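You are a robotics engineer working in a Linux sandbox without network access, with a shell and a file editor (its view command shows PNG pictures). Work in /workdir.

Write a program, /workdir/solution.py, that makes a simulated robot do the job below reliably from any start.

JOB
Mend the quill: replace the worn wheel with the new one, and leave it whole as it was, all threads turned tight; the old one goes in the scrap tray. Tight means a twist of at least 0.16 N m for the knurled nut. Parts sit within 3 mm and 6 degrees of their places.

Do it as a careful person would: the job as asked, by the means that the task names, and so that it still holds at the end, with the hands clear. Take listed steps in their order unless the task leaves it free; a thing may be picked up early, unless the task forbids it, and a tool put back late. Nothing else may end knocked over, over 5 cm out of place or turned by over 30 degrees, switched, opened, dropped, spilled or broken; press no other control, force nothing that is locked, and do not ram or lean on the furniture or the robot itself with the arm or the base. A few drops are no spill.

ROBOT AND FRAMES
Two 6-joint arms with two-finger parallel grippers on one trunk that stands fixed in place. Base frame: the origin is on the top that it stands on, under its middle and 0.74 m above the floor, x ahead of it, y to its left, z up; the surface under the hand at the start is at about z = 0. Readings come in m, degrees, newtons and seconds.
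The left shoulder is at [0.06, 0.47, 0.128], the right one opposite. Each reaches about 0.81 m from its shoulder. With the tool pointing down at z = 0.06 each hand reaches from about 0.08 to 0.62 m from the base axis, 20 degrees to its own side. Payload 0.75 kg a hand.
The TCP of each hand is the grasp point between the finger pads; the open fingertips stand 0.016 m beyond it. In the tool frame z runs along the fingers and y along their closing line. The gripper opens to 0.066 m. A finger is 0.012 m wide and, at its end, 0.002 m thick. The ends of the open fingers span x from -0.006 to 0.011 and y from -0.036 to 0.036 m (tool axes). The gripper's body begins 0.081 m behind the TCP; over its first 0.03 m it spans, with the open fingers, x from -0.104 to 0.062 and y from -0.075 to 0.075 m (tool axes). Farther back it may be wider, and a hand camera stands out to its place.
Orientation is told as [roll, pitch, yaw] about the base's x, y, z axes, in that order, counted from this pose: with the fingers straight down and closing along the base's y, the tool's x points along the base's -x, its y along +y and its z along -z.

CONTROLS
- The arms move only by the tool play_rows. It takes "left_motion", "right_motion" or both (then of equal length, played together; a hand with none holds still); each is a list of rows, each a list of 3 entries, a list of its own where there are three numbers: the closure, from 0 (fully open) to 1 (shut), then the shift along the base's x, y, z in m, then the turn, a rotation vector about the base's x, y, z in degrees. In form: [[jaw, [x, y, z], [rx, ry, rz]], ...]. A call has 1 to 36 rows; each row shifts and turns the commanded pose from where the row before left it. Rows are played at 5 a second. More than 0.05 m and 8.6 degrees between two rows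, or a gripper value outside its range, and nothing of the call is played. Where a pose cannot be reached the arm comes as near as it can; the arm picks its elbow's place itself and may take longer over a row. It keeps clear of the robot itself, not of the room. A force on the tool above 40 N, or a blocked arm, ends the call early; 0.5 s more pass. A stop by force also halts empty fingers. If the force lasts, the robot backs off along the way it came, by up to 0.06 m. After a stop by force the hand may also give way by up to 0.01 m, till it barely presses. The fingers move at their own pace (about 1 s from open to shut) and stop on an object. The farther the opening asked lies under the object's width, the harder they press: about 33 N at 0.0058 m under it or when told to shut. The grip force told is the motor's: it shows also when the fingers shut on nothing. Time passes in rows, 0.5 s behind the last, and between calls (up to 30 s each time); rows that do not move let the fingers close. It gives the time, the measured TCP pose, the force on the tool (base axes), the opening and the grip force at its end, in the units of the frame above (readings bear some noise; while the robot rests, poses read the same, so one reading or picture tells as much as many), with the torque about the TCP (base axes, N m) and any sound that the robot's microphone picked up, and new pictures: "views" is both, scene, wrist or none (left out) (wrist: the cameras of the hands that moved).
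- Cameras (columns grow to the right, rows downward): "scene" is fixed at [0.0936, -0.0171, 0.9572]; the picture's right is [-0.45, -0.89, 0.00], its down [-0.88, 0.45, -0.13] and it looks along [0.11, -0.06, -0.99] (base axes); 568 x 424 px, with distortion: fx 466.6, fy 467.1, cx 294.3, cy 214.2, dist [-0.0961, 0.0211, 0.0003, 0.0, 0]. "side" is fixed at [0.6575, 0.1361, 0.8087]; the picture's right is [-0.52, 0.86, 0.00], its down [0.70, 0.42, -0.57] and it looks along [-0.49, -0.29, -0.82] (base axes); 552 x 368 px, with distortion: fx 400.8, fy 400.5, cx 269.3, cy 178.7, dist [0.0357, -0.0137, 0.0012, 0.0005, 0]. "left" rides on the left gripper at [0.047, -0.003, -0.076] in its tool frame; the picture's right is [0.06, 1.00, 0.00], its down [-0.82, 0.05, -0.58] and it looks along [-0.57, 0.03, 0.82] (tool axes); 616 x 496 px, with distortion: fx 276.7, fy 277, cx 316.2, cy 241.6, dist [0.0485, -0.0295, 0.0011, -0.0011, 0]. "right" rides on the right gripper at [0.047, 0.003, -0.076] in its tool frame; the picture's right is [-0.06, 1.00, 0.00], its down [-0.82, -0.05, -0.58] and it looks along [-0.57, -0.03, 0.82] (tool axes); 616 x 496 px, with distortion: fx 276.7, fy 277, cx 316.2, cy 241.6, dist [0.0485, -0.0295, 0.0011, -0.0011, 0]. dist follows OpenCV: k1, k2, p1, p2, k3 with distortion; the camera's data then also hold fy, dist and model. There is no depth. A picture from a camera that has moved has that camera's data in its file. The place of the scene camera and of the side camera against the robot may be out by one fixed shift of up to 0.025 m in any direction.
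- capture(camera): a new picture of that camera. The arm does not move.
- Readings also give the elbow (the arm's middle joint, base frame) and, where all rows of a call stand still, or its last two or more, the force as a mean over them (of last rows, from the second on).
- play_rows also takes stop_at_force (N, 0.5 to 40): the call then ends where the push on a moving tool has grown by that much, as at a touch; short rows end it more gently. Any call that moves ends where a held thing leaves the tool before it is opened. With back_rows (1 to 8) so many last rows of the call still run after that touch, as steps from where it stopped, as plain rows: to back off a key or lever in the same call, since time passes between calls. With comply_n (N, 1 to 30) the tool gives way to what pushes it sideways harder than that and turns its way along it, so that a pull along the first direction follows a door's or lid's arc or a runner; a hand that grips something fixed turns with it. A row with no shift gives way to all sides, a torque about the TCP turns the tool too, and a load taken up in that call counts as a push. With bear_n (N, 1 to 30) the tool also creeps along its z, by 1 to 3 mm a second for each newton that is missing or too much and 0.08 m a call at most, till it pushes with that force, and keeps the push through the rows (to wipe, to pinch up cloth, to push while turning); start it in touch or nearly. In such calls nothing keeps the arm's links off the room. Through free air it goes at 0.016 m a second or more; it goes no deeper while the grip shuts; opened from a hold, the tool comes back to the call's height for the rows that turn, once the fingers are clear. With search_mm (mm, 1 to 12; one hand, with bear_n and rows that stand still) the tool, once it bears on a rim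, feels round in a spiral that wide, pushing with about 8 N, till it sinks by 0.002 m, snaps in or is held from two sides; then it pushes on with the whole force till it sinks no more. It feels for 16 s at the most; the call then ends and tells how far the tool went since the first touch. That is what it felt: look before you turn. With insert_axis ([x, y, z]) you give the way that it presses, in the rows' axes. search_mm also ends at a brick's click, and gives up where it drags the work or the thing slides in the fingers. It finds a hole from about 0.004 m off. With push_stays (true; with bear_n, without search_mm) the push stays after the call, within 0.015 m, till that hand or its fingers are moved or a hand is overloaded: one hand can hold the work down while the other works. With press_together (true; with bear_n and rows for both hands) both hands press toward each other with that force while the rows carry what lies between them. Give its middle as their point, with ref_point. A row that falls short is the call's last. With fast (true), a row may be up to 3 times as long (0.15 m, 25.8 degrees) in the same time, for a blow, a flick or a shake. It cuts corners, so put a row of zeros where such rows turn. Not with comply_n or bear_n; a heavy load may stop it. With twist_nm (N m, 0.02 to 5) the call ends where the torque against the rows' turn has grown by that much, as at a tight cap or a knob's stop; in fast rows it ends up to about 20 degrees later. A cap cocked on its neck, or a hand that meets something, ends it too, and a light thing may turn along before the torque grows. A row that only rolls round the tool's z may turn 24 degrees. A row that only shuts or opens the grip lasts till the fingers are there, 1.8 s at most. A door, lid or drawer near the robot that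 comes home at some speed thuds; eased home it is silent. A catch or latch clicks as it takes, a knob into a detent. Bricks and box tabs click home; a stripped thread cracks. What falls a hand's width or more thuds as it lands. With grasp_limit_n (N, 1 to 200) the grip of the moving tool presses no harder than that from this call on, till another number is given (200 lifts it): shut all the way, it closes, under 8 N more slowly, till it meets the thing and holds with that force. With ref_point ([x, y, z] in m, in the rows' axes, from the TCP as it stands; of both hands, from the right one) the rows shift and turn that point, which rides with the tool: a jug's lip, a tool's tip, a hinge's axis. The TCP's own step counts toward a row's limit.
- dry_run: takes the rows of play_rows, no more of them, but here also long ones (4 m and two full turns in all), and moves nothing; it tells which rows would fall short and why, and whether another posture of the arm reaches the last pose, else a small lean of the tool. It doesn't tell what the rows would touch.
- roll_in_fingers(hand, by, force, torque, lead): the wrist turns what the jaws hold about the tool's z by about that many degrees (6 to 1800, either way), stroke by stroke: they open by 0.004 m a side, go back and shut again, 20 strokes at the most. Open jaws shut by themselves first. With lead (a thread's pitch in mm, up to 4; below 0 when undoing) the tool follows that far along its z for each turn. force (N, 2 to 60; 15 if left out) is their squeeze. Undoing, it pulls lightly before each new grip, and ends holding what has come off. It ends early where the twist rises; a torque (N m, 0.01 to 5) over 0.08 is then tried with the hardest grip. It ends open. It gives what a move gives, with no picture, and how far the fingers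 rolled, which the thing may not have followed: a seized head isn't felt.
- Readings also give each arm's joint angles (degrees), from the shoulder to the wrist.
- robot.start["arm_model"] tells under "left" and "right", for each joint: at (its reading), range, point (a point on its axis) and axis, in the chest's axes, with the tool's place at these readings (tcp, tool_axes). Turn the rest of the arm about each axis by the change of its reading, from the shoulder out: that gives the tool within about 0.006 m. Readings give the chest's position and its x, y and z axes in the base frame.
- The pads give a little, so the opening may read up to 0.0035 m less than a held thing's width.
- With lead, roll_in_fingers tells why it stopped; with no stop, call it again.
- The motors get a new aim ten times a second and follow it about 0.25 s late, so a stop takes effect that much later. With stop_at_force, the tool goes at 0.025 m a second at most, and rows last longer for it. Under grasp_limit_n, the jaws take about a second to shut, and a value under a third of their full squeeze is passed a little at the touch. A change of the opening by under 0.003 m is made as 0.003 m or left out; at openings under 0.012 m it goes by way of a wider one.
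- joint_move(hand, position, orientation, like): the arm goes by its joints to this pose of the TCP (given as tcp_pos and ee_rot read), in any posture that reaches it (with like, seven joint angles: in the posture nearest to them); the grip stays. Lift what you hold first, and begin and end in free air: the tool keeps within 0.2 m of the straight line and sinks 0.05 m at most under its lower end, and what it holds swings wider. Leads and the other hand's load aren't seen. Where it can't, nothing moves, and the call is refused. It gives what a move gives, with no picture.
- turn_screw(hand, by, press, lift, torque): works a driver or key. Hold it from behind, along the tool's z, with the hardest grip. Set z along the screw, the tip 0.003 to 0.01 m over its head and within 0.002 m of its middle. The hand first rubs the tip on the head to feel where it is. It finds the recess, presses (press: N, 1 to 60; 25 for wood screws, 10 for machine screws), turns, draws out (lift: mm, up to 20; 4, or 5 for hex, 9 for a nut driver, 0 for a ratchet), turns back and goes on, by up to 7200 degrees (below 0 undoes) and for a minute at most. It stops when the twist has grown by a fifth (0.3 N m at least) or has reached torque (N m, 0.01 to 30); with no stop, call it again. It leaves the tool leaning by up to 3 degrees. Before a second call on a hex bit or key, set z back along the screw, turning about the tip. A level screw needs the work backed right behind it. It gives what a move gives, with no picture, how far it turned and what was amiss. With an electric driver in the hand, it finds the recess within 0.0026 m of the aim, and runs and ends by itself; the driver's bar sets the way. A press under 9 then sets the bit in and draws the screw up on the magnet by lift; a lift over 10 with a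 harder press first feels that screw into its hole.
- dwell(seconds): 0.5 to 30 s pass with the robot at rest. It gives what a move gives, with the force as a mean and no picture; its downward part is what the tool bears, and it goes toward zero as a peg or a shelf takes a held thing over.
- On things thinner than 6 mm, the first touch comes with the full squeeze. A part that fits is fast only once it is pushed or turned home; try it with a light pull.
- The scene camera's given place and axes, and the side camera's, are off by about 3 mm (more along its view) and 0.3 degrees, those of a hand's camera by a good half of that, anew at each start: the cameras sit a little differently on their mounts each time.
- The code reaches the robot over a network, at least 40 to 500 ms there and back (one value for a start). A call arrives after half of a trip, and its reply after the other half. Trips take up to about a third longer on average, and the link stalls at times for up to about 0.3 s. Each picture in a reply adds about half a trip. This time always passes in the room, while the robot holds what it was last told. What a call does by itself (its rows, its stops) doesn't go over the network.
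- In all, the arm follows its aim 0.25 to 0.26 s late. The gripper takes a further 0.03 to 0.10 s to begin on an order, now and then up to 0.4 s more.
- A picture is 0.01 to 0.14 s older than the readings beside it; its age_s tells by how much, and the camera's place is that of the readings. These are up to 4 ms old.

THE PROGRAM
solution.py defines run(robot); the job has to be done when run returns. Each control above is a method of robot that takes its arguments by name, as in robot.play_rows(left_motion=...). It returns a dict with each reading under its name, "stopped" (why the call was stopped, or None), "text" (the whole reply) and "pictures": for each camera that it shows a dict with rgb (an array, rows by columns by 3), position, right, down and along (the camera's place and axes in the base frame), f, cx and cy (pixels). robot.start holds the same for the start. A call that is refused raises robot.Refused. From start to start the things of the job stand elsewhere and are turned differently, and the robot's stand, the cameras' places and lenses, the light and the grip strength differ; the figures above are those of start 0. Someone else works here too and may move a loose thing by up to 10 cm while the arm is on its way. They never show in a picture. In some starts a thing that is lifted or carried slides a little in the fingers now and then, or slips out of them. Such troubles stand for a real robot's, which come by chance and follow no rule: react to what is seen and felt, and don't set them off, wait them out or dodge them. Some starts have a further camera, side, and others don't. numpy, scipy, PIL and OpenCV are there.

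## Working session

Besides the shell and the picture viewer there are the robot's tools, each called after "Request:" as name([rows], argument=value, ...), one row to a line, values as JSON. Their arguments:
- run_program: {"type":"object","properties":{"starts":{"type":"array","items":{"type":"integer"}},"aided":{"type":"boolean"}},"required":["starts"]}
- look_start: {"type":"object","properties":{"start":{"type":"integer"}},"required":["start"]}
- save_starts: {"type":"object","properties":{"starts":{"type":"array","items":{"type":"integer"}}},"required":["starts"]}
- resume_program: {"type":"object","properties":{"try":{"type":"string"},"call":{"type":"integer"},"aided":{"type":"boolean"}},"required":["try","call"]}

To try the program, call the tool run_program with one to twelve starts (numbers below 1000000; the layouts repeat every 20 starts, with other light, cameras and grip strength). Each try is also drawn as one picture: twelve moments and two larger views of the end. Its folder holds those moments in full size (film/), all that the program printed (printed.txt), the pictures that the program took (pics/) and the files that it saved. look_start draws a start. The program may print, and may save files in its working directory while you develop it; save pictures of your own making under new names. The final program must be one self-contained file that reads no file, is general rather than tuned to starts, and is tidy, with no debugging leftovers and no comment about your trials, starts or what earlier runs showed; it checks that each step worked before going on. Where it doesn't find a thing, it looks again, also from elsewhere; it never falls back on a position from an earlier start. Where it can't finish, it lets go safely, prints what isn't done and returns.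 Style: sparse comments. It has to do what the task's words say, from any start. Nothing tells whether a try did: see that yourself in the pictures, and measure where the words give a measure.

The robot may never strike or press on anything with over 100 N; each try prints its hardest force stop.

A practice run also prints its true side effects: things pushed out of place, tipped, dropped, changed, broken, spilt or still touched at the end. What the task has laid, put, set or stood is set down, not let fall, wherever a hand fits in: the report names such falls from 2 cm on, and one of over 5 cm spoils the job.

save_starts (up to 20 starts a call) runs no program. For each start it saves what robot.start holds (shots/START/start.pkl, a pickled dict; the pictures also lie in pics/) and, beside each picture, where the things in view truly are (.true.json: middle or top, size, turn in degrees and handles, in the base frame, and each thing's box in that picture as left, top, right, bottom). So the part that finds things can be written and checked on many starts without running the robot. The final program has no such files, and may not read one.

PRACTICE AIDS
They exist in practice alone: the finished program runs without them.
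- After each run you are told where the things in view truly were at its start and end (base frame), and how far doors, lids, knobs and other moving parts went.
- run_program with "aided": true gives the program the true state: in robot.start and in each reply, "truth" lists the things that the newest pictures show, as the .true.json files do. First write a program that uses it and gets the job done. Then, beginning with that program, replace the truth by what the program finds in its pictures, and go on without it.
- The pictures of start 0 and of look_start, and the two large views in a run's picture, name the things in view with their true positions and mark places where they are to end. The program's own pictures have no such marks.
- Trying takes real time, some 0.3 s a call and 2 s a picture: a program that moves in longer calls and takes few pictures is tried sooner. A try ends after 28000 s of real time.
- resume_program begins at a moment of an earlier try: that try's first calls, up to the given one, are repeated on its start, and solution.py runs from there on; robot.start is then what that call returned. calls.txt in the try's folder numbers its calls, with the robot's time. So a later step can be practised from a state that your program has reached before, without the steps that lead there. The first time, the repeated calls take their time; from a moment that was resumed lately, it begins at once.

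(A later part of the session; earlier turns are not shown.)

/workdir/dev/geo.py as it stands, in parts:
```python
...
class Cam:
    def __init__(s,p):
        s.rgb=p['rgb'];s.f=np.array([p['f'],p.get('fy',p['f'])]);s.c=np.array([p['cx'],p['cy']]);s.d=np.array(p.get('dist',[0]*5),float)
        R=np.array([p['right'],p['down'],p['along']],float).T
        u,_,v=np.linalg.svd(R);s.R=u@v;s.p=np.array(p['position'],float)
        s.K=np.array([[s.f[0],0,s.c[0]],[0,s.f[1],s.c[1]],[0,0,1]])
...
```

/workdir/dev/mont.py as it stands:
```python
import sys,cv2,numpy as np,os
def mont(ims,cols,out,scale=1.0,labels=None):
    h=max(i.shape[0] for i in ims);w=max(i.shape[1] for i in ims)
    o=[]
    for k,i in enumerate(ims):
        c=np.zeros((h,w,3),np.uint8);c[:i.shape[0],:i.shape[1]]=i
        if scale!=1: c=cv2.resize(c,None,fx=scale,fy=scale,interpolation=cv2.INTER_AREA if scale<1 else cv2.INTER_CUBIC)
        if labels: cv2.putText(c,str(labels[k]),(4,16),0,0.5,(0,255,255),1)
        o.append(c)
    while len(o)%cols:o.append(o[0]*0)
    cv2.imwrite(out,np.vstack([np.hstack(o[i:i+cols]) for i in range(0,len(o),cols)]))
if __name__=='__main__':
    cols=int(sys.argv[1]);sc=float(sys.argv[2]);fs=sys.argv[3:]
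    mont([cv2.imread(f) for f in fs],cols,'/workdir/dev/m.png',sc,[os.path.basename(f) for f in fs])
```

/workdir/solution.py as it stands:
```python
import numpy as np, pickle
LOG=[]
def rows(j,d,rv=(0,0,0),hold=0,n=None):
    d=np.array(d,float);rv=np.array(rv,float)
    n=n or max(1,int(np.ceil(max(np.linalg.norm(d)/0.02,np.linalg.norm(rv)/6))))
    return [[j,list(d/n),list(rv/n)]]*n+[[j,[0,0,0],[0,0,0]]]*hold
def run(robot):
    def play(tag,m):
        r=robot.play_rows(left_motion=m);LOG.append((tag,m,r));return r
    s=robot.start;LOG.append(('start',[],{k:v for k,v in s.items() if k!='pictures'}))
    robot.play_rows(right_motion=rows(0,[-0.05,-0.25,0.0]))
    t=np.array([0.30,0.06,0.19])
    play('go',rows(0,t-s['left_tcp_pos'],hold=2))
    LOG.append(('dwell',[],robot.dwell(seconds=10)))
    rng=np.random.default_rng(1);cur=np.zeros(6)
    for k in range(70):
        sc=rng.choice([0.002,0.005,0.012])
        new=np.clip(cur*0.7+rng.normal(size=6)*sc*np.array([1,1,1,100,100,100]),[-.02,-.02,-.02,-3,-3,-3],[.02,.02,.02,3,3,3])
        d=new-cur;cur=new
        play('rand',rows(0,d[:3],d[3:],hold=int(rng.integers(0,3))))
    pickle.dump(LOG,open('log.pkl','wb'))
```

View /workdir/dev/m.png

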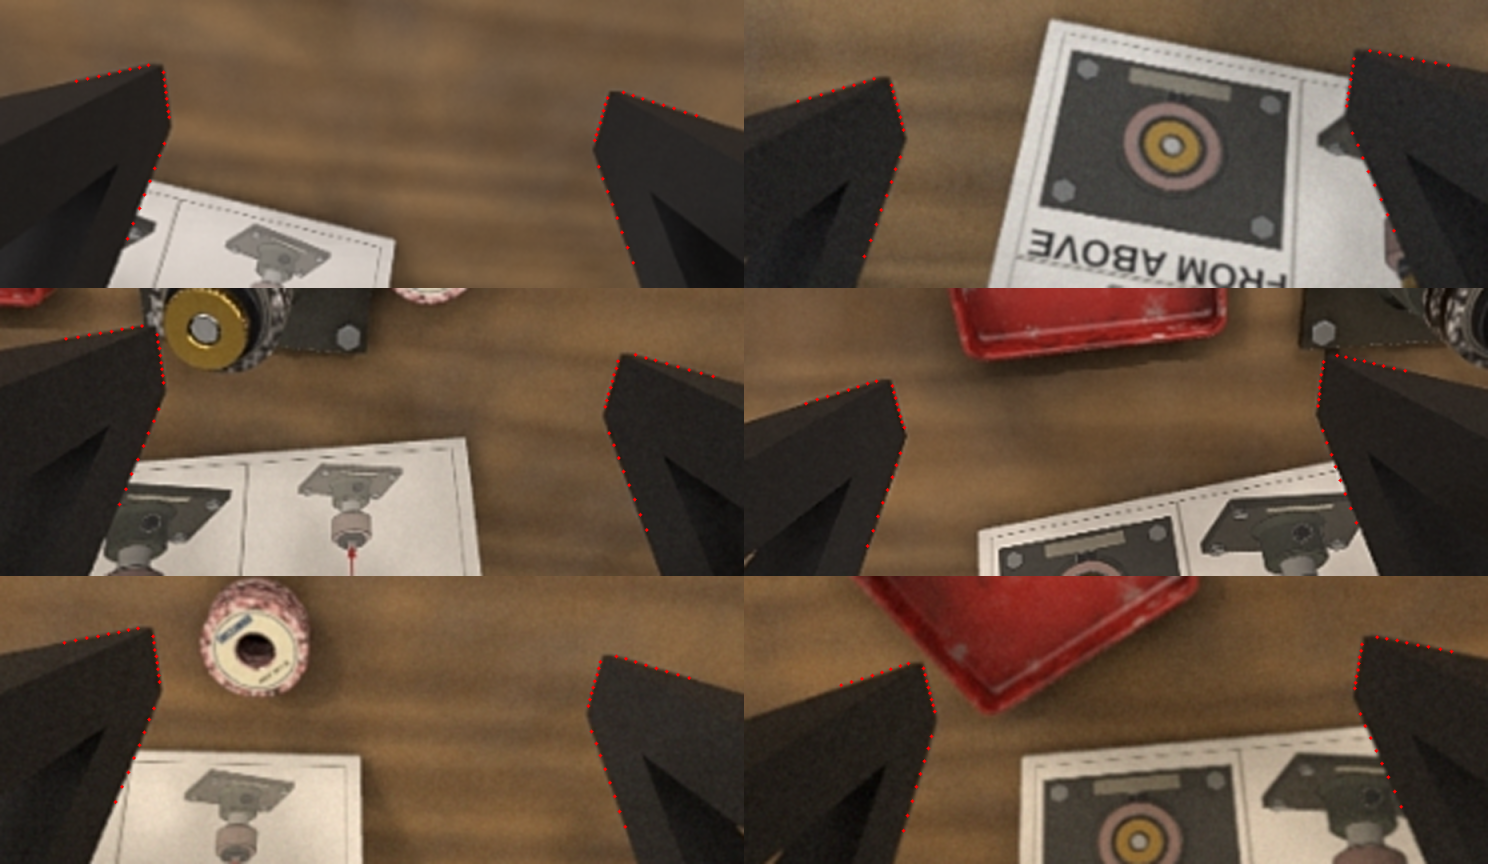

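```bash
cd /workdir
mkdir -p dev/src; cat > dev/src/a_base.py <<'EOF'
"""Replace the worn wheel of the grinding quill.

Each arm's joints are calibrated against the quill's base plate with the hand camera. The arm nearer
to the quill strips and rebuilds it; the other one relays the wheels that are out of its reach.
"""
import itertools

import cv2
import numpy as np
from numpy.linalg import inv, norm
from scipy.ndimage import map_coordinates
from scipy.spatial.transform import Rotation

UP = np.array([0.0, 0.0, 1.0])
DOWNWARD = np.diag([-1.0, 1.0, -1.0])
DEG = np.pi / 180


class Trouble(Exception):
    """A step could not be done."""


def frame(rotation=np.eye(3), place=(0, 0, 0)):
    pose = np.eye(4)
    pose[:3, :3], pose[:3, 3] = rotation, place
    return pose


def spin(vector):
    return Rotation.from_rotvec(vector).as_matrix()


def apply(pose, points):
    return np.asarray(points) @ pose[:3, :3].T + pose[:3, 3]


def nudged(pose, step):
    """The pose shifted by step[:3] and turned about its own origin by step[3:]."""
    return frame(spin(step[3:]) @ pose[:3, :3], pose[:3, 3] + step[:3])


def gap(start, end):
    """The step that nudges start into end."""
    return np.r_[end[:3, 3] - start[:3, 3], Rotation.from_matrix(end[:3, :3] @ start[:3, :3].T).as_rotvec()]


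def hand_pose(xy, z, yaw):
    return frame(spin(UP * yaw) @ DOWNWARD, [xy[0], xy[1], z])


def heading(angle):
    return np.array([np.cos(angle), np.sin(angle)])

EOF
cat > dev/src/b_view.py <<'EOF'

# ---------------------------------------------------------------- pictures

class View:
    """A picture with its lens and its camera's pose."""

    def __init__(self, picture):
        self.rgb = np.asarray(picture["rgb"], np.float32)
        self.focal = np.array([picture["f"], picture.get("fy", picture["f"])])
        self.centre = np.array([picture["cx"], picture["cy"]])
        self.dist = np.array(picture.get("dist", np.zeros(5)), float)
        axes = np.array([picture["right"], picture["down"], picture["along"]], float).T
        self.pose = frame(Rotation.from_matrix(axes).as_matrix(), picture["position"])
        self.channels = {}

    def project(self, points):
        local = apply(inv(self.pose), points)
        flat = np.clip(local[..., :2] / np.maximum(local[..., 2:], 1e-3), -1.3, 1.3)
        x, y = flat[..., 0], flat[..., 1]
        k1, k2, p1, p2, k3 = self.dist
        r = x * x + y * y
        gain = 1 + r * (k1 + r * (k2 + r * k3))
        bent = [x * gain + 2 * p1 * x * y + p2 * (r + 2 * x * x), y * gain + p1 * (r + 2 * y * y) + 2 * p2 * x * y]
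        return np.stack(bent, -1) * self.focal + self.centre

    def inside(self, pixels, margin=2):
        return ((pixels >= margin) & (pixels <= np.array(self.rgb.shape[1::-1]) - 1 - margin)).all(-1)

    def channel(self, name):
        if name not in self.channels:
            self.channels[name] = np.ascontiguousarray(CHANNELS[name](*np.moveaxis(self.rgb, 2, 0)), np.float32)
        return self.channels[name]

    def plan(self, image, grid, z):
        """The image as it would lie on the level z, and which cells it covers."""
        pixels = self.project(np.dstack([grid, np.full(grid.shape[:2], z)])).astype(np.float32)
        return cv2.remap(image, pixels, None, cv2.INTER_LINEAR, borderMode=cv2.BORDER_REPLICATE), self.inside(pixels, 0)


CHANNELS = {
    "light": lambda r, g, b: (r + g + b) / 3,
    "dark": lambda r, g, b: -np.minimum(r, 110),
    "yellow": lambda r, g, b: (r + g) / 2 - b,
    "cool": lambda r, g, b: b - r,
    "warmth": lambda r, g, b: (r - b) / (r + g + b + 30),
}


def grid_about(centre, half, step):
    half = np.broadcast_to(half, 2)
    xs, ys = (np.arange(-round(h / step), round(h / step) + 1) * step + c for c, h in zip(centre, half))
    return np.stack(np.meshgrid(xs, ys, indexing="ij"), -1)


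class Edges:
    """Points on a model's edges; the named channel falls from the left of the tangent to its right."""

    def __init__(self, points, tangents, channel, weight=1.0):
        self.points, self.tangents = np.array(points), np.array(tangents)
        self.channel = np.broadcast_to(channel, len(self.points))
        self.weight = np.broadcast_to(weight, len(self.points))

    def __add__(self, other):
        return Edges(*(np.concatenate([getattr(self, key), getattr(other, key)])
                       for key in ("points", "tangents", "channel", "weight")))

    def __getitem__(self, keep):
        return Edges(self.points[keep], self.tangents[keep], self.channel[keep], self.weight[keep])


def polyline(corners, count, channel, weight=1.0):
    corners = np.array(corners, float)
    sides = np.diff(corners, axis=0)
    shares = (np.arange(count) + 1.0) / (count + 1)
    points = corners[:-1, None] + sides[:, None] * shares[:, None]
    return Edges(points.reshape(-1, 3), np.repeat(sides / norm(sides, axis=1)[:, None], count, 0), channel, weight)


def rectangle(x0, x1, half, z, count, channel, weight=1.0):
    return polyline([(x0, -half, z), (x1, -half, z), (x1, half, z), (x0, half, z), (x0, -half, z)], count, channel, weight)


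def circle(radius, z, channel, weight=1.0, count=36, hole=False):
    angles = np.arange(count) * 2 * np.pi / count
    cos, sin = np.cos(angles), np.sin(angles)
    return Edges(np.c_[radius * cos, radius * sin, np.full(count, z)],
                 np.c_[-sin, cos, np.zeros(count)] * (-1 if hole else 1), channel, weight)


def edge_normals(view, edges, pose):
    pixels = view.project(apply(pose, edges.points))
    along = view.project(apply(pose, edges.points + edges.tangents * 1e-4)) - pixels
    along /= norm(along, axis=1)[:, None] + 1e-12
    return pixels, along[:, ::-1] * [-1, 1]


def nearest_edges(view, edges, pixels, normals, reach):
    """How far along its normal each point finds its steepest edge, and how steep that is."""
    steps = np.arange(-reach - 1.5, reach + 1.51, 0.25)
    across = normals[:, None, None, ::-1] * [1, -1] * np.array([-0.8, 0, 0.8])[:, None]
    spots = pixels[:, None, None] + normals[:, None, None] * steps[:, None, None] + across
    values = np.zeros(spots.shape[:2])
    for name in set(edges.channel):
        some = edges.channel == name
        values[some] = map_coordinates(view.channel(name), [spots[some, ..., 1], spots[some, ..., 0]],
                                       order=1, mode="nearest").mean(2)
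    fall, steps = values[:, :-8] - values[:, 8:], steps[4:-4]
    best = fall[:, 2:-2].argmax(1) + 2
    before, peak, after = (fall[np.arange(len(fall)), best + k] for k in (-2, 0, 2))
    offsets = steps[best] + np.clip(0.25 * (before - after) / np.minimum(before - 2 * peak + after, -1e-6), -0.5, 0.5)
    return offsets, np.where((peak >= before) & (peak >= after), peak, 0)


def fit_edges(view, edges, pose, sigma, reaches, pivot=None):
    """Move a model onto its edges in the view, within the uncertainty sigma of a step about the pivot.

    Gives the new pose, the share of the edges that was found, and the step's information matrix.
    """
    pivot = frame(place=pose[:3, 3] if pivot is None else pivot)
    prior = np.diag(1 / np.maximum(sigma, 1e-7) ** 2)
    step, share, information = np.zeros(6), 0.0, np.zeros((6, 6))

    def moved(by):
        return nudged(pivot, by) @ inv(pivot) @ pose

    for reach in reaches:
        pixels, normals = edge_normals(view, edges, moved(step))
        offsets, steepness = nearest_edges(view, edges, pixels, normals, reach)
        shown = view.inside(pixels)
        trust = shown * edges.weight * np.clip((steepness - 4) / 10, 0, 1)
        slopes = np.stack([((view.project(apply(moved(step + e), edges.points)) - pixels) * normals).sum(1) / 1e-5
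                           for e in np.eye(6) * 1e-5], 1)
        change = np.zeros(6)
        for scale in np.geomspace(reach, max(0.4, reach / 5), 6):
            weights = trust / (1 + ((offsets - slopes @ change) / scale) ** 2) ** 2 / 0.4 ** 2
            information = slopes.T @ (slopes * weights[:, None])
            change = np.linalg.solve(information + prior, slopes.T @ (weights * offsets) - prior @ step)
        step = step + change
        found = (trust > 0.3 * edges.weight) & (np.abs(offsets - slopes @ change) < 0.9)
        share = (found * edges.weight).sum() / max((shown * edges.weight).sum(), 0.4 * edges.weight.sum(), 1e-9)
    return moved(step), share, information


def behind(eye, points, pose, solids):
    """Which points are hidden from the eye by upright cylinders (radius, foot, top) at this pose."""
    eye, points = apply(inv(pose), eye), apply(inv(pose), points)
    hidden = np.zeros(len(points), bool)
    for radius, foot, top in solids:
        for z in np.linspace(foot, top, 7):
            share = (z - eye[2]) / (points[:, 2] - eye[2])
            hidden |= (norm(eye[:2] + (points[:, :2] - eye[:2]) * share[:, None], axis=1) < radius) & (points[:, 2] < z - 0.001)
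    return hidden


def peaks(score, count, spacing):
    score, found = score.copy(), []
    for _ in range(count):
        i, j = np.unravel_index(score.argmax(), score.shape)
        found.append((i, j))
        score[max(0, i - spacing):i + spacing + 1, max(0, j - spacing):j + spacing + 1] = -np.inf
    return found

EOF
cat > dev/src/c_quill.py <<'EOF'

# ---------------------------------------------------------------- the quill

PLATE_TOP, STUD_TOP = 0.008, 0.1325
PLATE_HALF, BOLT_AT = np.array([0.05, 0.065]), np.array([0.04, 0.055])
LABEL = (-0.0477, -0.0361, 0.0309)
BODY = [(0.032, 0.008, 0.016), (0.027, 0.016, 0.048), (0.019, 0.048, 0.076), (0.011, 0.076, 0.118)]


def plate_edges():
    edges = rectangle(*LABEL, PLATE_TOP, 7, "light")
    edges += rectangle(-PLATE_HALF[0], *PLATE_HALF, PLATE_TOP, 10, "cool", 0.1)
    for signs in itertools.product((-1, 1), repeat=2):
        corners = [(*(BOLT_AT * signs + 0.0079 * heading(k * np.pi / 3)), 0.0126) for k in range(7)]
        edges += polyline(corners, 3, "light")
    return edges


PLATE = plate_edges()


def find_plate(view, centre, half, yaws, scales=(1.0,), count=1):
    """The likeliest places of the base plate as (score, xy, yaw), best first."""
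    step = 0.002
    grid = grid_about(centre, np.add(half, 0.1), step)
    light, shown = view.plan(np.sqrt(view.channel("light")), grid, PLATE_TOP)
    warmth, _ = view.plan(cv2.GaussianBlur(view.channel("warmth"), (0, 0), 1), grid, PLATE_TOP)
    light, warmth = (np.where(shown, image, image[shown].mean() if shown.any() else 0) for image in (light, warmth))
    spots = light - cv2.blur(light, (13, 13))
    cells = grid_about((0, 0), 0.1, step)
    scores, choices = [], list(itertools.product(yaws, scales))
    for yaw, scale in choices:
        local = cells @ spin(UP * yaw)[:2, :2] / scale
        beyond = (np.abs(local) - PLATE_HALF).max(2)
        bolts = norm(np.abs(local) - BOLT_AT, axis=2) < 0.007
        label = (local[..., 0] > LABEL[0]) & (local[..., 0] < LABEL[1]) & (np.abs(local[..., 1]) < LABEL[2])
        drawn = np.float32(0.6 * (beyond > 0) + bolts + 0.7 * label)
        used = (beyond < 0.014) & (norm(local, axis=2) > 0.034)
        scores.append(correlation(warmth, beyond > 0, used) + correlation(spots, drawn - cv2.blur(drawn, (13, 13)), used))
    scores, middle = np.array(scores), grid[50:-50, 50:-50]
    best = scores.max(0)
    return [(best[cell], middle[cell], choices[scores[(slice(None), *cell)].argmax()][0]) for cell in peaks(best, count, 25)]


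def correlation(image, template, used):
    """The normalised correlation of the template's used cells at each place of the image."""
    image, mask = np.float32(image - image.mean()), np.float32(used)
    template = np.float32((template - template[used].mean()) * used)
    total, squares = (cv2.matchTemplate(layer, mask, cv2.TM_CCORR) for layer in (image, image * image))
    spread = np.maximum(squares - total ** 2 / mask.sum(), 0) + 0.02 * image.var() * mask.sum() + 1e-9
    return cv2.matchTemplate(image, template, cv2.TM_CCORR) / np.sqrt(spread * (template ** 2).sum())

EOF
cat > dev/lib.py <<'EOF'
import glob,pickle,json,os,sys,time
for _f in sorted(glob.glob('/workdir/dev/src/*.py')): exec(compile(open(_f).read(),_f,'exec'))
sys.path.insert(0,'/workdir/dev')
from mont import mont
np.set_printoptions(suppress=True,linewidth=200)
def start(s):return pickle.load(open(f'/workdir/shots/{s}/start.pkl','rb'))
def truth(s):
    seen={}
    for f in glob.glob(f'/workdir/shots/{s}/pics/*.true.json'):
        for x in json.load(open(f))['things']: seen[x['name']]=np.array(x.get('centre',x.get('top')))
    return seen
def draw(view,pts,half=110,zoom=3,centre=None,gamma=.8):
    uv=view.project(pts);c=(uv.mean(0) if centre is None else view.project(centre)).round()
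    im=cv2.getRectSubPix(np.uint8(255*(view.rgb[...,::-1]/255)**gamma),(2*half+1,2*half+1),tuple(c))
    im=cv2.resize(im,None,fx=zoom,fy=zoom,interpolation=cv2.INTER_CUBIC)
    for u in uv:cv2.circle(im,tuple(((u-c+half+.5)*zoom-.5).round().astype(int).tolist()),1,(0,0,255),-1)
    return im
EOF
cd dev; cat > t8.py <<'EOF'
from lib import *
for s in range(20):
    d=start(s);q=truth(s)['knurled nut'];t=time.time()
    v=View(d['pictures']['scene'])
    f=find_plate(v,(0.3,0),(0.22,0.35),np.arange(0,360,6)*DEG,count=2)
    print(s,[(round(float(a),2),((b-q[:2])*1000).round(),round(c/DEG)) for a,b,c in f],round(time.time()-t,1),end='')
    for h in('left','right'):
        v=View(d['pictures'][h])
        if v.inside(v.project(apply(frame(place=[*q[:2],0]),PLATE.points))).mean()<.8:continue
        (a,b,c),=find_plate(v,q[:2],0.06,np.r_[-9:10:3,171:190:3]*DEG,(0.94,1,1.06))
        P=frame(spin(UP*c),[*b,0]);e=PLATE[~behind(v.pose[:3,3],apply(P,PLATE.points),P,BODY+[(.029,.076,.108)])]
        P2,share,_=fit_edges(v,e,P,np.r_[[.02]*3,[.1]*3],[6,4,3,2,2])
        print('  ',h,round(float(a),2),round(c/DEG),round(share,2),(gap(P,P2)[3:]/DEG).round(1),end='')
    print()
EOF
python3 t8.py
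```

```text
0 [(1.44, array([13.,  4.]), 0), (0.66, array([ 59., 398.]), 48)] 0.5   left 1.01 0 0.97 [-1.   1.7 -0.7]
1 [(1.41, array([11.,  2.]), 0), (0.71, array([  55., -448.]), 318)] 0.5   right 1.14 -3 0.87 [3.2 1.2 1.9]
2 [(1.13, array([-5., -2.]), 0), (0.68, array([  51., -384.]), 144)] 0.5   left 1.03 -3 0.94 [ 0.9 -1.2  1.8]   right 0.95 0 0.97 [ 0.2 -1.1  0.3]
3 [(1.31, array([11., -2.]), 0), (0.57, array([  97., -188.]), 252)] 0.5   left 1.2 0 0.99 [ 2.3 -2.2  0.4]
4 [(1.33, array([ 7., -4.]), 0), (0.61, array([  99., -138.]), 6)] 0.5   left 1.03 0 0.97 [-5.1  0.7 -1.2]   right 1.0 0 0.97 [-3.  -3.  -1.9]
5 [(1.12, array([ 9., -4.]), 0), (0.68, array([  31., -360.]), 318)] 0.5   left 0.93 3 0.97 [-2.2  3.4 -2.2]   right 0.97 0 0.98 [-1.  -1.7 -0.4]
6 [(1.37, array([17.,  6.]), 0), (0.61, array([197., 228.]), 348)] 0.5   left 1.19 3 0.96 [-0.9 -2.6  0.4]
7 [(1.35, array([ -9., -10.]), 0), (0.65, array([ -7., 220.]), 0)] 0.5   left 0.98 0 0.98 [1.  1.1 0.3]   right 0.96 3 0.97 [ 1.9 -0.3 -0.7]
8 [(1.38, array([-13.,   6.]), 0), (0.77, array([133., 214.]), 348)] 0.5   left 0.7 0 0.87 [-3.8  1.8  0.4]   right 0.8 3 0.66 [-2.8 -3.6 -0.9]
9 [(1.15, array([-25.,   6.]), 0), (0.74, array([217.,  32.]), 186)] 0.5   left 1.08 0 0.97 [-0.5  2.2 -0.9]
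10 [(1.33, array([ 3., -6.]), 0), (0.62, array([199.,  10.]), 0)] 0.5
11 [(1.2, array([-5.,  8.]), 0), (0.64, array([233.,  44.]), 0)] 0.5
12 [(1.14, array([  5., -12.]), 0), (0.66, array([ 33., 298.]), 54)] 0.5   left 0.96 3 0.98 [-1.6 -3.1  1.4]   right 1.07 3 0.97 [ 0.6 -1.6 -0.7]
13 [(1.39, array([11., -4.]), 0), (0.68, array([ 193., -102.]), 342)] 0.5   right 0.87 3 0.96 [-0.7  1.9  1.7]
14 [(1.38, array([9., 2.]), 0), (0.59, array([ 213., -222.]), 318)] 0.5   right 1.11 -3 0.96 [ 5.1 -0.5  1.4]
15 [(1.31, array([-5.,  2.]), 0), (0.65, array([ 145., -198.]), 312)] 0.5   left 1.01 0 0.98 [ 0.8 -3.6  0.9]   right 1.05 -3 0.97 [-0.5 -0.3 -1.2]
16 [(1.23, array([5., 4.]), 0), (0.6, array([189., -12.]), 78)] 0.5
17 [(1.37, array([3., 2.]), 0), (0.65, array([-129., -144.]), 174)] 0.5   left 1.01 -3 0.97 [-1.3  2.   0.8]   right 1.02 -3 0.98 [ 0.6 -1.9  0.8]
18 [(1.22, array([11., 10.]), 0), (0.68, array([ 251., -450.]), 312)] 0.5   right 1.2 -6 0.93 [2.4 2.1 1.1]
19 [(1.37, array([-1., -4.]), 0), (0.57, array([ 155., -278.]), 180)] 0.5   right 1.19 -3 0.91 [ 3.3 -0.8  0.6]
```

```bash
cd /workdir/dev; cat > src/d_arm.py <<'EOF'

# ---------------------------------------------------------------- the arms

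JOINTS = [0, 1, 3, 4, 5, 6]
SLACK = np.array([0.2, 1.0, 0.45, 0.12, 0.2, 0.2]) * DEG
JITTER = np.array([0.07, 0.15, 0.12, 0.06, 0.08, 0.08]) * DEG
OFFSET_SIGMA = np.r_[[3 * DEG] * 6, 0.015, 0.015, 0.004]
DRIFT_SIGMA = np.r_[[0.001] * 3, [0.15 * DEG] * 3]
NOISE_SIGMA = np.r_[[0.0002] * 3, [0.04 * DEG] * 3]
FINGER = np.array([[0.01216, 0.0408, 0], [0.00914, 0.033, 0.0161], [-0.00123, 0.033, 0.0161], [-0.0059, 0.033, -0.0117]])
FULL_OPENING, TIP = 0.066, 0.016


class Arm:
    """One arm. Poses are true ones: the readings corrected by what the hand camera has seen of the quill."""

    def __init__(self, robot, side):
        self.robot, self.side = robot, side
        model = robot.start["arm_model"][side]
        chest = np.array(robot.start["chest position"])
        self.axes = [np.divide(model["axis"][j], norm(model["axis"][j])) for j in JOINTS]
        self.pivots = np.array(model["point"])[JOINTS] + chest
        self.rest = np.array(model["at"])[JOINTS] * DEG
        self.limits = np.array(model["range"])[JOINTS] * DEG
        self.tool = frame(Rotation.from_matrix(np.transpose(model["tool_axes"])).as_matrix(), model["tcp"] + chest)
        self.offsets, self.sightings, self.drift = np.zeros(9), [], []
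        self.lag, self.jaw = np.zeros(6), 0.0
        self.note(robot.start)
        self.mount = inv(self.read) @ View(robot.start["pictures"][side]).pose

    def note(self, reply):
        def value(name):
            return np.array(reply[f"{self.side}_{name}"], float)

        self.joints = value("joint angles")[JOINTS] * DEG
        self.read = frame(Rotation.from_euler("xyz", value("ee_rot"), degrees=True).as_matrix() @ DOWNWARD, value("tcp_pos"))
        self.opening, self.force, self.torque = float(value("opening")), value("force"), value("wrist_torque")
        self.reply = reply

    def chain(self, joints):
        """The tool's pose and Jacobian at these joint angles."""
        carried, axes, pivots = np.eye(4), [], []
        for axis, pivot, angle in zip(self.axes, self.pivots, joints - self.rest):
            axes.append(carried[:3, :3] @ axis)
            pivots.append(apply(carried, pivot))
            turn = cv2.Rodrigues(axis * angle)[0]
            carried = carried @ frame(turn, pivot - turn @ pivot)
        pose = carried @ self.tool
        return pose, np.c_[np.cross(axes, pose[:3, 3] - np.array(pivots)), axes].T

    def modelled(self, joints, read):
        pose = self.chain(joints + self.offsets[:6])[0] @ inv(self.chain(joints)[0]) @ read
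        pose[:3, 3] += self.offsets[6:]
        return pose

    @staticmethod
    def kinship(a, b):
        step = gap(a, b)
        return np.exp(-0.5 * (norm(step[:3]) / 0.07) ** 2 - 0.5 * (norm(step[3:]) / 0.8) ** 2)

    @property
    def pose(self):
        drift = sum((self.kinship(self.read, read) * share for read, share in self.drift), np.zeros(6))
        return nudged(self.modelled(self.joints, self.read), drift)

    def learn(self, seen, information):
        """Take in a sighting of the tool's true pose: fit the joints' offsets, and what is left as a local drift."""
        self.sightings.append((self.joints, self.read, seen, inv(information + np.eye(6)) + np.diag(NOISE_SIGMA ** 2)))
        reads = [sighting[1] for sighting in self.sightings]
        spread = np.kron([[self.kinship(a, b) for a in reads] for b in reads], np.diag(DRIFT_SIGMA ** 2))
        for k, sighting in enumerate(self.sightings):
            spread[6 * k:6 * k + 6, 6 * k:6 * k + 6] += sighting[3]
        weights, prior = inv(spread), np.diag(OFFSET_SIGMA ** -2)

        def misses():
            return np.concatenate([gap(self.modelled(joints, read), true) for joints, read, true, _ in self.sightings])

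        for _ in range(3):
            slopes = np.vstack([np.c_[self.chain(s[0] + self.offsets[:6])[1], np.eye(6, 3)] for s in self.sightings])
            self.offsets = self.offsets + np.linalg.solve(slopes.T @ weights @ slopes + prior,
                                                          slopes.T @ weights @ misses() - prior @ self.offsets)
        self.drift = list(zip(reads, (weights @ misses()).reshape(-1, 6) * DRIFT_SIGMA ** 2))

    def solve(self, target, joints):
        """Joint angles near the given ones for a true pose, and by how much they miss it."""
        goal = self.chain(self.joints + self.offsets[:6])[0]
        goal = nudged(goal, gap(self.pose, target))
        scale = np.r_[1, 1, 1, 0.2, 0.2, 0.2]
        for _ in range(25):
            pose, jacobian = self.chain(joints + self.offsets[:6])
            miss, jacobian = gap(pose, goal) * scale, jacobian * scale[:, None]
            if norm(miss) < 2e-5:
                break
            change = np.linalg.solve(jacobian.T @ jacobian + 1e-5 * np.eye(6), jacobian.T @ miss)
            joints = np.clip(joints + change / max(1, np.abs(change).max() / 0.3), *(self.limits + [4 * DEG, -4 * DEG]).T)
        return joints, norm(miss)

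    def call(self, name, **arguments):
        self.note(getattr(self.robot, name)(**arguments))
        return self.reply

    def play(self, aims, rest=0, **options):
        """Lead the motors' aim through these joint angles."""
        poses = [self.chain(aim)[0] for aim in [self.joints + self.lag, *aims]]
        steps = [gap(a, b) for a, b in zip(poses, poses[1:])] + [np.zeros(6)] * rest
        rows = []
        for step in steps:
            parts = int(max(norm(step[:3]) / 0.049, norm(step[3:]) / (8.4 * DEG))) + 1
            rows += [[self.jaw, (step[:3] / parts).tolist(), (step[3:] / parts / DEG).tolist()]] * parts
        for first in range(0, len(rows), 36):
            if self.call("play_rows", **{f"{self.side}_motion": rows[first:first + 36]}, **options)["stopped"]:
                self.lag = np.zeros(6)
                return False
        self.lag = np.clip(aims[-1] - self.joints, -SLACK, SLACK)
        return True

    def move(self, target, pace=0.03, **options):
        """Go straight to a pose, with each joint's aim ahead by what its friction holds back."""
        start = self.pose
        step = gap(start, target)
        count = int(max(norm(step[:3]) / pace, norm(step[3:]) / (8 * DEG))) + 1
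        joints, lag, aims = self.joints, self.lag, []
        for share in np.arange(1, count + 1) / count:
            after = self.solve(nudged(start, step * share), joints)[0]
            lag = lag + (np.sign(after - joints) * SLACK - lag) * np.minimum(np.abs(after - joints) * count / (0.3 * DEG), 1)
            joints = after
            aims.append(joints + lag)
        return self.play(aims, **options)

    def settle(self, target, across=0.0005, along=0.001, tilt=0.4 * DEG, tries=8):
        """Work the tool onto a nearby pose, each time with the few joints that bring it nearest."""
        allowed = np.r_[across, across, along, tilt, tilt, 3 * tilt]
        for _ in range(tries):
            miss = gap(self.pose, target) / allowed
            if max(norm(miss[:2]), abs(miss[2]), norm(miss[3:5]), abs(miss[5])) < 1:
                return True
            jacobian = self.chain(self.joints + self.offsets[:6])[1] / allowed[:, None]
            options = []
            for used in map(np.array, itertools.product((False, True), repeat=6)):
                if used.any():
                    change, some = np.zeros(6), jacobian[:, used]
                    change[used] = np.linalg.solve(some.T @ some + np.eye(used.sum()) / (2 * DEG) ** 2, some.T @ miss)
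                    options.append((norm(miss - jacobian @ change) ** 2 + ((some * JITTER[used]) ** 2).sum() * 0.5, change))
            change = min(options, key=lambda option: option[0])[1]
            self.play([self.joints + change + np.sign(change) * SLACK], rest=1)
        return False

    def grip(self, width, **options):
        self.jaw = float(np.clip(1 - width / FULL_OPENING, 0, 1))
        self.call("play_rows", **{f"{self.side}_motion": [[self.jaw, [0, 0, 0], [0, 0, 0]]] * 2}, **options)
        return self.opening

    def look(self):
        """A picture from the hand camera at its true place."""
        reply = self.call("play_rows", **{f"{self.side}_motion": [[self.jaw, [0, 0, 0], [0, 0, 0]]]}, views="wrist")
        view = View(reply["pictures"][self.side])
        view.pose = self.pose @ self.mount
        return view

    def find_fingers(self, view):
        """Correct the camera's place on the hand by the outline of the open fingers."""
        edges = polyline(FINGER[::-1] * [1, -1, 1], 8, "dark") + polyline(FINGER, 8, "dark")
        tool = view.pose @ inv(self.mount)
        found, share, _ = fit_edges(view, edges, tool, np.r_[[0.003] * 3, 0, 0, 0], [14, 8, 4, 2, 2])
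        if share > 0.75:
            self.mount = inv(found) @ view.pose
            view.pose = tool @ self.mount
        return share > 0.75

EOF
cat > build.sh <<'EOF'
#!/bin/bash
cd /workdir/dev; cat src/*.py $1 > ../solution.py
EOF
chmod +x build.sh; cat > e1.py <<'EOF'

import pickle,time
np.set_printoptions(suppress=True,linewidth=200)
def fmt(g):return np.r_[g[:3]*1000,g[3:]/DEG].round(2)
def sight(arm,Q,coarse=False):
    v=arm.look();P=Q
    if coarse:
        yaw=np.arctan2(Q[1,0],Q[0,0])
        (a,b,c),=find_plate(v,Q[:2,3],0.07,yaw+np.r_[-9:10:3]*DEG,(0.94,1,1.06));P=frame(spin(UP*c),[*b,0])
        print('fingers',arm.find_fingers(v),(arm.mount[:3,3]*1000).round(2))
    e=PLATE+circle(0.0051,STUD_TOP,'light',1,24)
    e=e[~behind(v.pose[:3,3],apply(P,e.points),P,BODY+[(.029,.076,.108),(.021,.108,.118),(.017,.118,.131)])]
    if coarse:P=fit_edges(v,e[e.points[:,2]<.1],P,np.r_[[.02]*3,[.1]*3],[6,4,3])[0]
    pose=arm.pose
    P,share,info=fit_edges(v,e,P,np.r_[[.01]*3,[.05]*3],[10,6,4,3,2,2],pivot=(P@inv(Q)@pose)[:3,3])
    seen=Q@inv(P)@pose
    before=gap(pose,seen)
    if share>.5:arm.learn(seen,info)
    print('share %.2f'%share,(seen[:3,3]-Q[:3,3]).round(3),'surprise',fmt(before),'sd',fmt(np.sqrt(np.diag(inv(info+np.eye(6))))))
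def run(robot):
    L,R=Arm(robot,'left'),Arm(robot,'right')
    v=View(robot.start['pictures']['scene'])
    (a,b,c),=find_plate(v,(0.3,0),(0.22,0.35),np.arange(0,360,6)*DEG)
    Q=frame(spin(UP*c),[*b,0]);print(a,b,c)
    R.move(hand_pose((0.22,-0.35),0.28,0))
    L.move(hand_pose(b+[0,.02],0.24,0));sight(L,Q,True)
    for d,z in[((0,.08),.2),((-.06,0),.2),((0,0),.2),((0,0),.16),((0.02,0),.17),((0,0),.14),((0,0),.2),((-.03,.14),.2),((-.03,.14),.09),((-.03,.14),.05),((-.03,.14),.17),((0,0),.17)]:
        T=hand_pose(b+d,z,0);L.move(T);e=gap(L.pose,T);L.settle(T,.001,.002);print('move err',fmt(e));sight(L,Q)
    print((L.offsets/np.r_[[DEG]*6,[.001]*3]).round(2))
    rng=np.random.default_rng(0);ns=[]
    for k in range(20):
        T=hand_pose(b+rng.normal(size=2)*[.002,.006][k%2],.165+rng.normal()*.003,0)
        L.move(T);es=[gap(L.pose,T)]
        for n in range(8):
            if L.settle(T,tries=1):break
            es.append(gap(L.pose,T))
        L.grip(1)
        print(n,[(round(norm(e[:2])*1e3,1),round(e[2]*1e3,1),round(norm(e[3:5])/DEG,1)) for e in es+[gap(L.pose,T)]])
EOF
sed -i 's/^def fmt/np.set_printoptions(legacy="1.25")\ndef fmt/' e1.py; ./build.sh e1.py
```

```text
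(no output)
```

Request:
run_program(starts=[4])

```text
start 4: the program ran to its end; ended at 160 s after 161 calls; force stops 0; side effects: none; picture: runs/004_start4/film.png
truly, at the start (base frame, m): new wheel middle [0.368, 0.286, 0.016], turned 178.0 degrees; wheel flange middle [0.315, 0.05, 0.113], turned -90.0 degrees; knurled nut middle [0.315, 0.05, 0.126], turned -90.0 degrees; worn wheel middle [0.315, 0.05, 0.092], turned -90.0 degrees; scrap tray top [0.305, -0.183, 0.004], turned -126.0 degrees; scrap tray middle [0.305, -0.183, 0.013], turned -126.0 degrees; leaflet middle [0.563, -0.033, 0.133], turned -102.0 degrees
truly, at the end (base frame, m): new wheel middle [0.368, 0.286, 0.016], turned 178.0 degrees; wheel flange middle [0.315, 0.05, 0.113], turned -90.0 degrees; knurled nut middle [0.315, 0.05, 0.126], turned -90.0 degrees; worn wheel middle [0.315, 0.05, 0.092], turned -90.0 degrees; scrap tray top [0.305, -0.183, 0.004], turned -126.0 degrees; leaflet middle [0.563, -0.033, 0.133], turned -102.0 degrees; scrap tray middle [0.305, -0.183, 0.013], turned -126.0 degrees
  0.6 ] sd [1.49 0.5  2.31 0.72 1.28 0.23]
move err [ 0.06  0.51 -1.32  0.08  0.09 -0.07]
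share 0.58 [-0.033  0.141  0.055] surprise [-2.23  1.32  5.1   2.03 -1.22  0.82] sd [0.56 0.48 1.4  0.46 0.87 0.27]
move err [-2.72  2.35 -2.76  0.65 -0.03  0.29]
share 0.73 [-0.03   0.139  0.169] surprise [ 0.24  0.37 -0.61 -0.21 -0.03 -0.11] sd [0.27 0.29 0.18 0.08 0.07 0.08]
move err [-0.01  1.31  5.92 -0.42  0.39 -0.05]
share 0.97 [0.001 0.    0.171] surprise [ 0.06 -0.03 -0.12 -0.02  0.02  0.01] sd [0.13 0.09 0.2  0.04 0.05 0.06]
[ 1.28  0.04  0.53 -3.67  2.01  1.75 14.56 -5.44  2.88]
0 [(0.4, 0.1, 0.1), (0.5, 0.5, 0.1)]
7 [(1.2, -2.6, 0.4), (1.0, -0.2, 0.4), (1.1, -2.7, 0.6), (2.0, -1.9, 0.3), (0.5, 0.6, 0.4), (1.2, 0.5, 0.3), (0.6, 0.3, 0.5), (1.1, 0.2, 0.2), (0.8, 0.1, 0.6), (0.7, -0.2, 0.5)]
1 [(0.5, 5.1, 0.7), (0.4, 0.6, 0.2), (0.3, 0.1, 0.2)]
7 [(0.3, -1.0, 0.1), (0.0, 1.7, 0.2), (0.2, -2.2, 0.4), (0.4, -2.2, 0.5), (0.4, -1.3, 0.3), (0.6, 1.1, 0.4), (0.4, -1.5, 0.2), (0.7, -0.5, 0.4), (0.9, 0.1, 0.2), (1.0, 0.2, 0.1)]
7 [(0.8, 0.9, 0.3), (0.9, 1.8, 0.1), (0.3, -1.6, 0.6), (0.7, 1.0, 0.4), (0.8, -2.1, 0.4), (0.8, 2.3, 0.5), (0.7, -2.7, 0.2), (1.0, 0.1, 0.2), (0.9, 0.2, 0.4), (1.1, 0.1, 0.4)]
3 [(1.3, 1.5, 0.3), (1.4, 0.0, 0.6), (0.6, -0.2, 0.4), (0.3, -0.6, 0.3), (0.3, -0.9, 0.2)]
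1 [(1.0, 2.3, 0.1), (0.1, 0.9, 0.2), (0.2, 0.5, 0.2)]
1 [(1.5, -1.7, 0.4), (0.2, -0.1, 0.2), (0.3, -0.2, 0.3)]
3 [(1.2, 3.7, 0.5), (1.1, -1.4, 0.6), (1.0, 2.2, 0.4), (0.4, -0.6, 0.1), (0.4, -1.0, 0.1)]
2 [(2.2, -2.3, 0.3), (0.5, 2.4, 0.2), (0.5, -0.3, 0.3), (0.5, -0.6, 0.3)]
7 [(0.8, -1.7, 0.3), (1.0, -0.2, 0.1), (1.9, -0.2, 0.9), (0.7, -0.3, 0.4), (0.9, -0.4, 0.2), (2.0, -0.2, 0.8), (1.2, -0.1, 0.7), (1.4, -0.3, 0.3), (1.4, -0.0, 0.0), (1.3, -0.0, 0.0)]
2 [(1.8, -2.2, 0.2), (1.1, -0.1, 0.3), (0.5, -0.2, 0.1), (0.6, -0.1, 0.1)]
0 [(0.3, 0.7, 0.1), (0.3, 0.3, 0.1)]
3 [(0.6, -0.5, 0.1), (0.6, -1.8, 0.2), (2.0, 0.3, 0.5), (0.1, 0.4, 0.2), (0.1, 0.2, 0.2)]
2 [(1.2, 3.4, 0.3), (1.6, 1.4, 0.7), (0.1, 0.1, 0.2), (0.3, -0.4, 0.1)]
7 [(0.6, -1.7, 0.3), (0.5, 0.6, 0.3), (0.7, 0.6, 0.5), (0.3, 0.3, 0.5), (0.2, 0.2, 0.5), (0.6, 0.2, 0.5), (0.9, -3.1, 0.4), (0.9, -2.0, 0.5), (0.2, -0.2, 0.5), (0.3, 0.2, 0.5)]
3 [(0.7, 3.4, 0.7), (0.6, 3.2, 0.4), (1.2, 0.9, 0.1), (0.2, -0.6, 0.1), (0.4, -1.1, 0.1)]
2 [(0.6, 1.7, 0.2), (0.5, 0.0, 0.1), (0.4, 0.1, 0.2), (0.5, 0.1, 0.2)]
1 [(0.4, -3.4, 0.2), (0.2, 0.4, 0.2), (0.2, 0.6, 0.2)]
2 [(1.1, 0.6, 0.4), (1.4, -1.5, 0.5), (0.5, -0.9, 0.4), (0.3, -0.7, 0.4)]
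```

```bash
cd /workdir; head -28 runs/004_start4/printed.txt
```

```text
1.328033 [0.322 0.046] 0.0
fingers True [ 47.36  -3.18 -76.96]
share 0.97 [0.012 0.021 0.238] surprise [11.62  1.23  2.36  4.04 -1.66  1.22] sd [0.16 0.15 0.29 0.05 0.05 0.06]
move err [-0.09 -1.08  0.81 -0.43 -0.11 -0.22]
share 0.98 [0.001 0.083 0.198] surprise [ 1.41  2.35 -0.9  -0.22  0.06  0.03] sd [0.19 0.21 0.23 0.05 0.05 0.06]
move err [ 0.32  0.85  1.93 -0.29  0.15 -0.12]
share 0.98 [-0.063 -0.003  0.197] surprise [-2.01 -1.68 -0.9   0.12 -0.18  0.07] sd [0.28 0.17 0.2  0.05 0.07 0.07]
move err [-2.57 -1.58  1.9  -0.   -0.01 -0.06]
share 0.97 [ 0.    -0.001  0.201] surprise [ 0.65 -0.41 -0.19  0.08 -0.01  0.04] sd [0.16 0.12 0.25 0.04 0.05 0.06]
move err [ 1.93 -1.11  3.37 -0.61 -0.22  0.09]
share 0.98 [0.    0.    0.159] surprise [ 0.03 -0.2  -0.83  0.04  0.01  0.16] sd [0.12 0.08 0.18 0.04 0.04 0.05]
move err [ 0.51 -0.92 -3.14  0.3   0.18 -0.01]
share 0.96 [ 0.021 -0.     0.169] surprise [ 0.47  0.23  0.16 -0.04 -0.01 -0.01] sd [0.08 0.08 0.2  0.04 0.04 0.06]
move err [-1.52  0.9   1.21 -0.   -0.17 -0.03]
share 0.97 [0.    0.001 0.14 ] surprise [ 0.33 -0.02 -0.17  0.07 -0.03 -0.06] sd [0.11 0.06 0.17 0.03 0.05 0.05]
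move err [-0.43  0.05 -3.75  0.26  0.11 -0.15]
share 0.98 [ 0.    -0.001  0.2  ] surprise [-0.1   0.18  0.14 -0.06  0.05 -0.05] sd [0.15 0.11 0.23 0.04 0.05 0.06]
move err [-0.36 -2.04 -4.25  0.58 -0.35 -0.01]
share 0.91 [-0.031  0.142  0.2  ] surprise [-0.52  1.61  0.35 -0.03  0.01  0.06] sd [0.34 0.35 0.19 0.08 0.07 0.08]
move err [ 3.36 -1.74  0.18 -0.03 -0.05 -0.06]
share 0.65 [-0.032  0.139  0.094] surprise [-2.35 -0.79  4.42  2.29 -0.87  0.6 ] sd [1.49 0.5  2.31 0.72 1.28 0.23]
move err [ 0.06  0.51 -1.32  0.08  0.09 -0.07]
share 0.58 [-0.033  0.141  0.055] surprise [-2.23  1.32  5.1   2.03 -1.22  0.82] sd [0.56 0.48 1.4  0.46 0.87 0.27]
move err [-2.72  2.35 -2.76  0.65 -0.03  0.29]
share 0.73 [-0.03   0.139  0.169] surprise [ 0.24  0.37 -0.61 -0.21 -0.03 -0.11] sd [0.27 0.29 0.18 0.08 0.07 0.08]
move err [-0.01  1.31  5.92 -0.42  0.39 -0.05]
share 0.97 [0.001 0.    0.171] surprise [ 0.06 -0.03 -0.12 -0.02  0.02  0.01] sd [0.13 0.09 0.2  0.04 0.05 0.06]
[ 1.28  0.04  0.53 -3.67  2.01  1.75 14.56 -5.44  2.88]
```

```bash
cd /workdir/dev; cat > exp_common.py <<'EOF'

import pickle,time
np.set_printoptions(suppress=True,linewidth=200,legacy="1.25")
def fmt(g):return np.r_[g[:3]*1000,g[3:]/DEG].round(2)
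SHOTS=[]
def snap(arm,tag,**kw):
    v=arm.look();SHOTS.append(dict(tag=tag,pic=arm.reply['pictures'][arm.side],cam=v.pose.copy(),pose=arm.pose,mount=arm.mount.copy(),opening=arm.opening,truth=arm.reply.get('truth'),**kw));return v
def tell(arm,tag,Q):
    r=arm.reply
    print(tag,'t',r['time_s'],'pos',((arm.pose[:3,3]-Q[:3,3])*1000).round(1),'F',arm.force,'T',arm.torque,'open',arm.opening,r[arm.side+'_finger_force'],'stop',r['stopped'],{k:v for k,v in r.items() if not k.startswith(('left','right','chest','time_s','stopped','text','pictures','truth'))})
def sight(arm,Q,coarse=False,stack=3,tag='sight',held=None):
    v=snap(arm,tag,Q=Q);P=Q
    if coarse:
        yaw=np.arctan2(Q[1,0],Q[0,0])
        print('fingers',arm.find_fingers(v),(arm.mount[:3,3]*1000).round(2))
        (a,b,c),=find_plate(v,Q[:2,3],0.07,yaw+np.r_[-9:10:3]*DEG,(0.94,1,1.06));P=frame(spin(UP*c),[*b,0])
    e=PLATE+circle(0.0051,STUD_TOP,'light',1,24)
    e=e[~behind(v.pose[:3,3],apply(P,e.points),P,BODY+[(.029,.076,.108),(.021,.108,.118),(.017,.118,.131)][:stack])]
    if held is not None:e=e[~behind(v.pose[:3,3],apply(P,e.points),frame(place=arm.pose[:3,3]),[(held+.002,-.03,0)])]
    if coarse:P=fit_edges(v,e[e.points[:,2]<.1],P,np.r_[[.02]*3,[.1]*3],[6,4,3])[0]
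    pose=arm.pose
    P,share,info=fit_edges(v,e,P,np.r_[[.01]*3,[.05]*3],[10,6,4,3,2,2] if len(arm.sightings)<3 else [3,2,2],pivot=(P@inv(Q)@pose)[:3,3])
    seen=Q@inv(P)@pose
    before=gap(pose,seen)
    if share>.6:arm.learn(seen,info)
    SHOTS[-1].update(cam=arm.pose@arm.mount,pose=arm.pose,mount=arm.mount.copy())
    print(tag,'share %.2f'%share,(seen[:3,3]-Q[:3,3]).round(4),'surprise',fmt(before))
def begin(robot):
    L,R=Arm(robot,'left'),Arm(robot,'right')
    v=View(robot.start['pictures']['scene'])
    (a,b,c),=find_plate(v,(0.3,0),(0.22,0.35),np.arange(0,360,6)*DEG)
    Q=frame(spin(UP*c),[*b,0]);print(a,b,c)
    R.move(hand_pose((0.22,-0.35),0.28,0))
    L.move(hand_pose(b+[0,.02],0.24,0));sight(L,Q,True)
    for d,z in[((0,.08),.2),((-.06,0),.2),((0,0),.17)]:
        L.move(hand_pose(b+d,z,0));sight(L,Q)
    return L,R,Q,b
def go(arm,xy,z,yaw=0,fine=True,pace=.03):
    T=hand_pose(xy,z,yaw);arm.move(T,pace)
    if fine:arm.settle(T)
def run(robot):
    try:main(robot)
    finally:pickle.dump(SHOTS,open('shots.pkl','wb'))
EOF
cat > e2.py <<'EOF'
def main(robot):
    L,R,Q,b=begin(robot)
    L.grip(.046)
    go(L,b,.155);go(L,b,.1375,pace=.01);sight(L,Q);tell(L,'at nut',Q)
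    for k in range(8):
        r=L.call('roll_in_fingers',hand='left',by=-360,force=20,lead=-2.0);L.lag=np.zeros(6)
        tell(L,'roll',Q)
        if k==0:print(r['text'])
        print([ (t['centre'],t['yaw'],t['tilt']) for t in robot.capture(camera='left')['truth'] if t['name']=='knurled nut'], r['left_ee_rot'])
        if L.opening<.034:break
EOF
./build.sh "exp_common.py e2.py"
```

```text
(no output)
```

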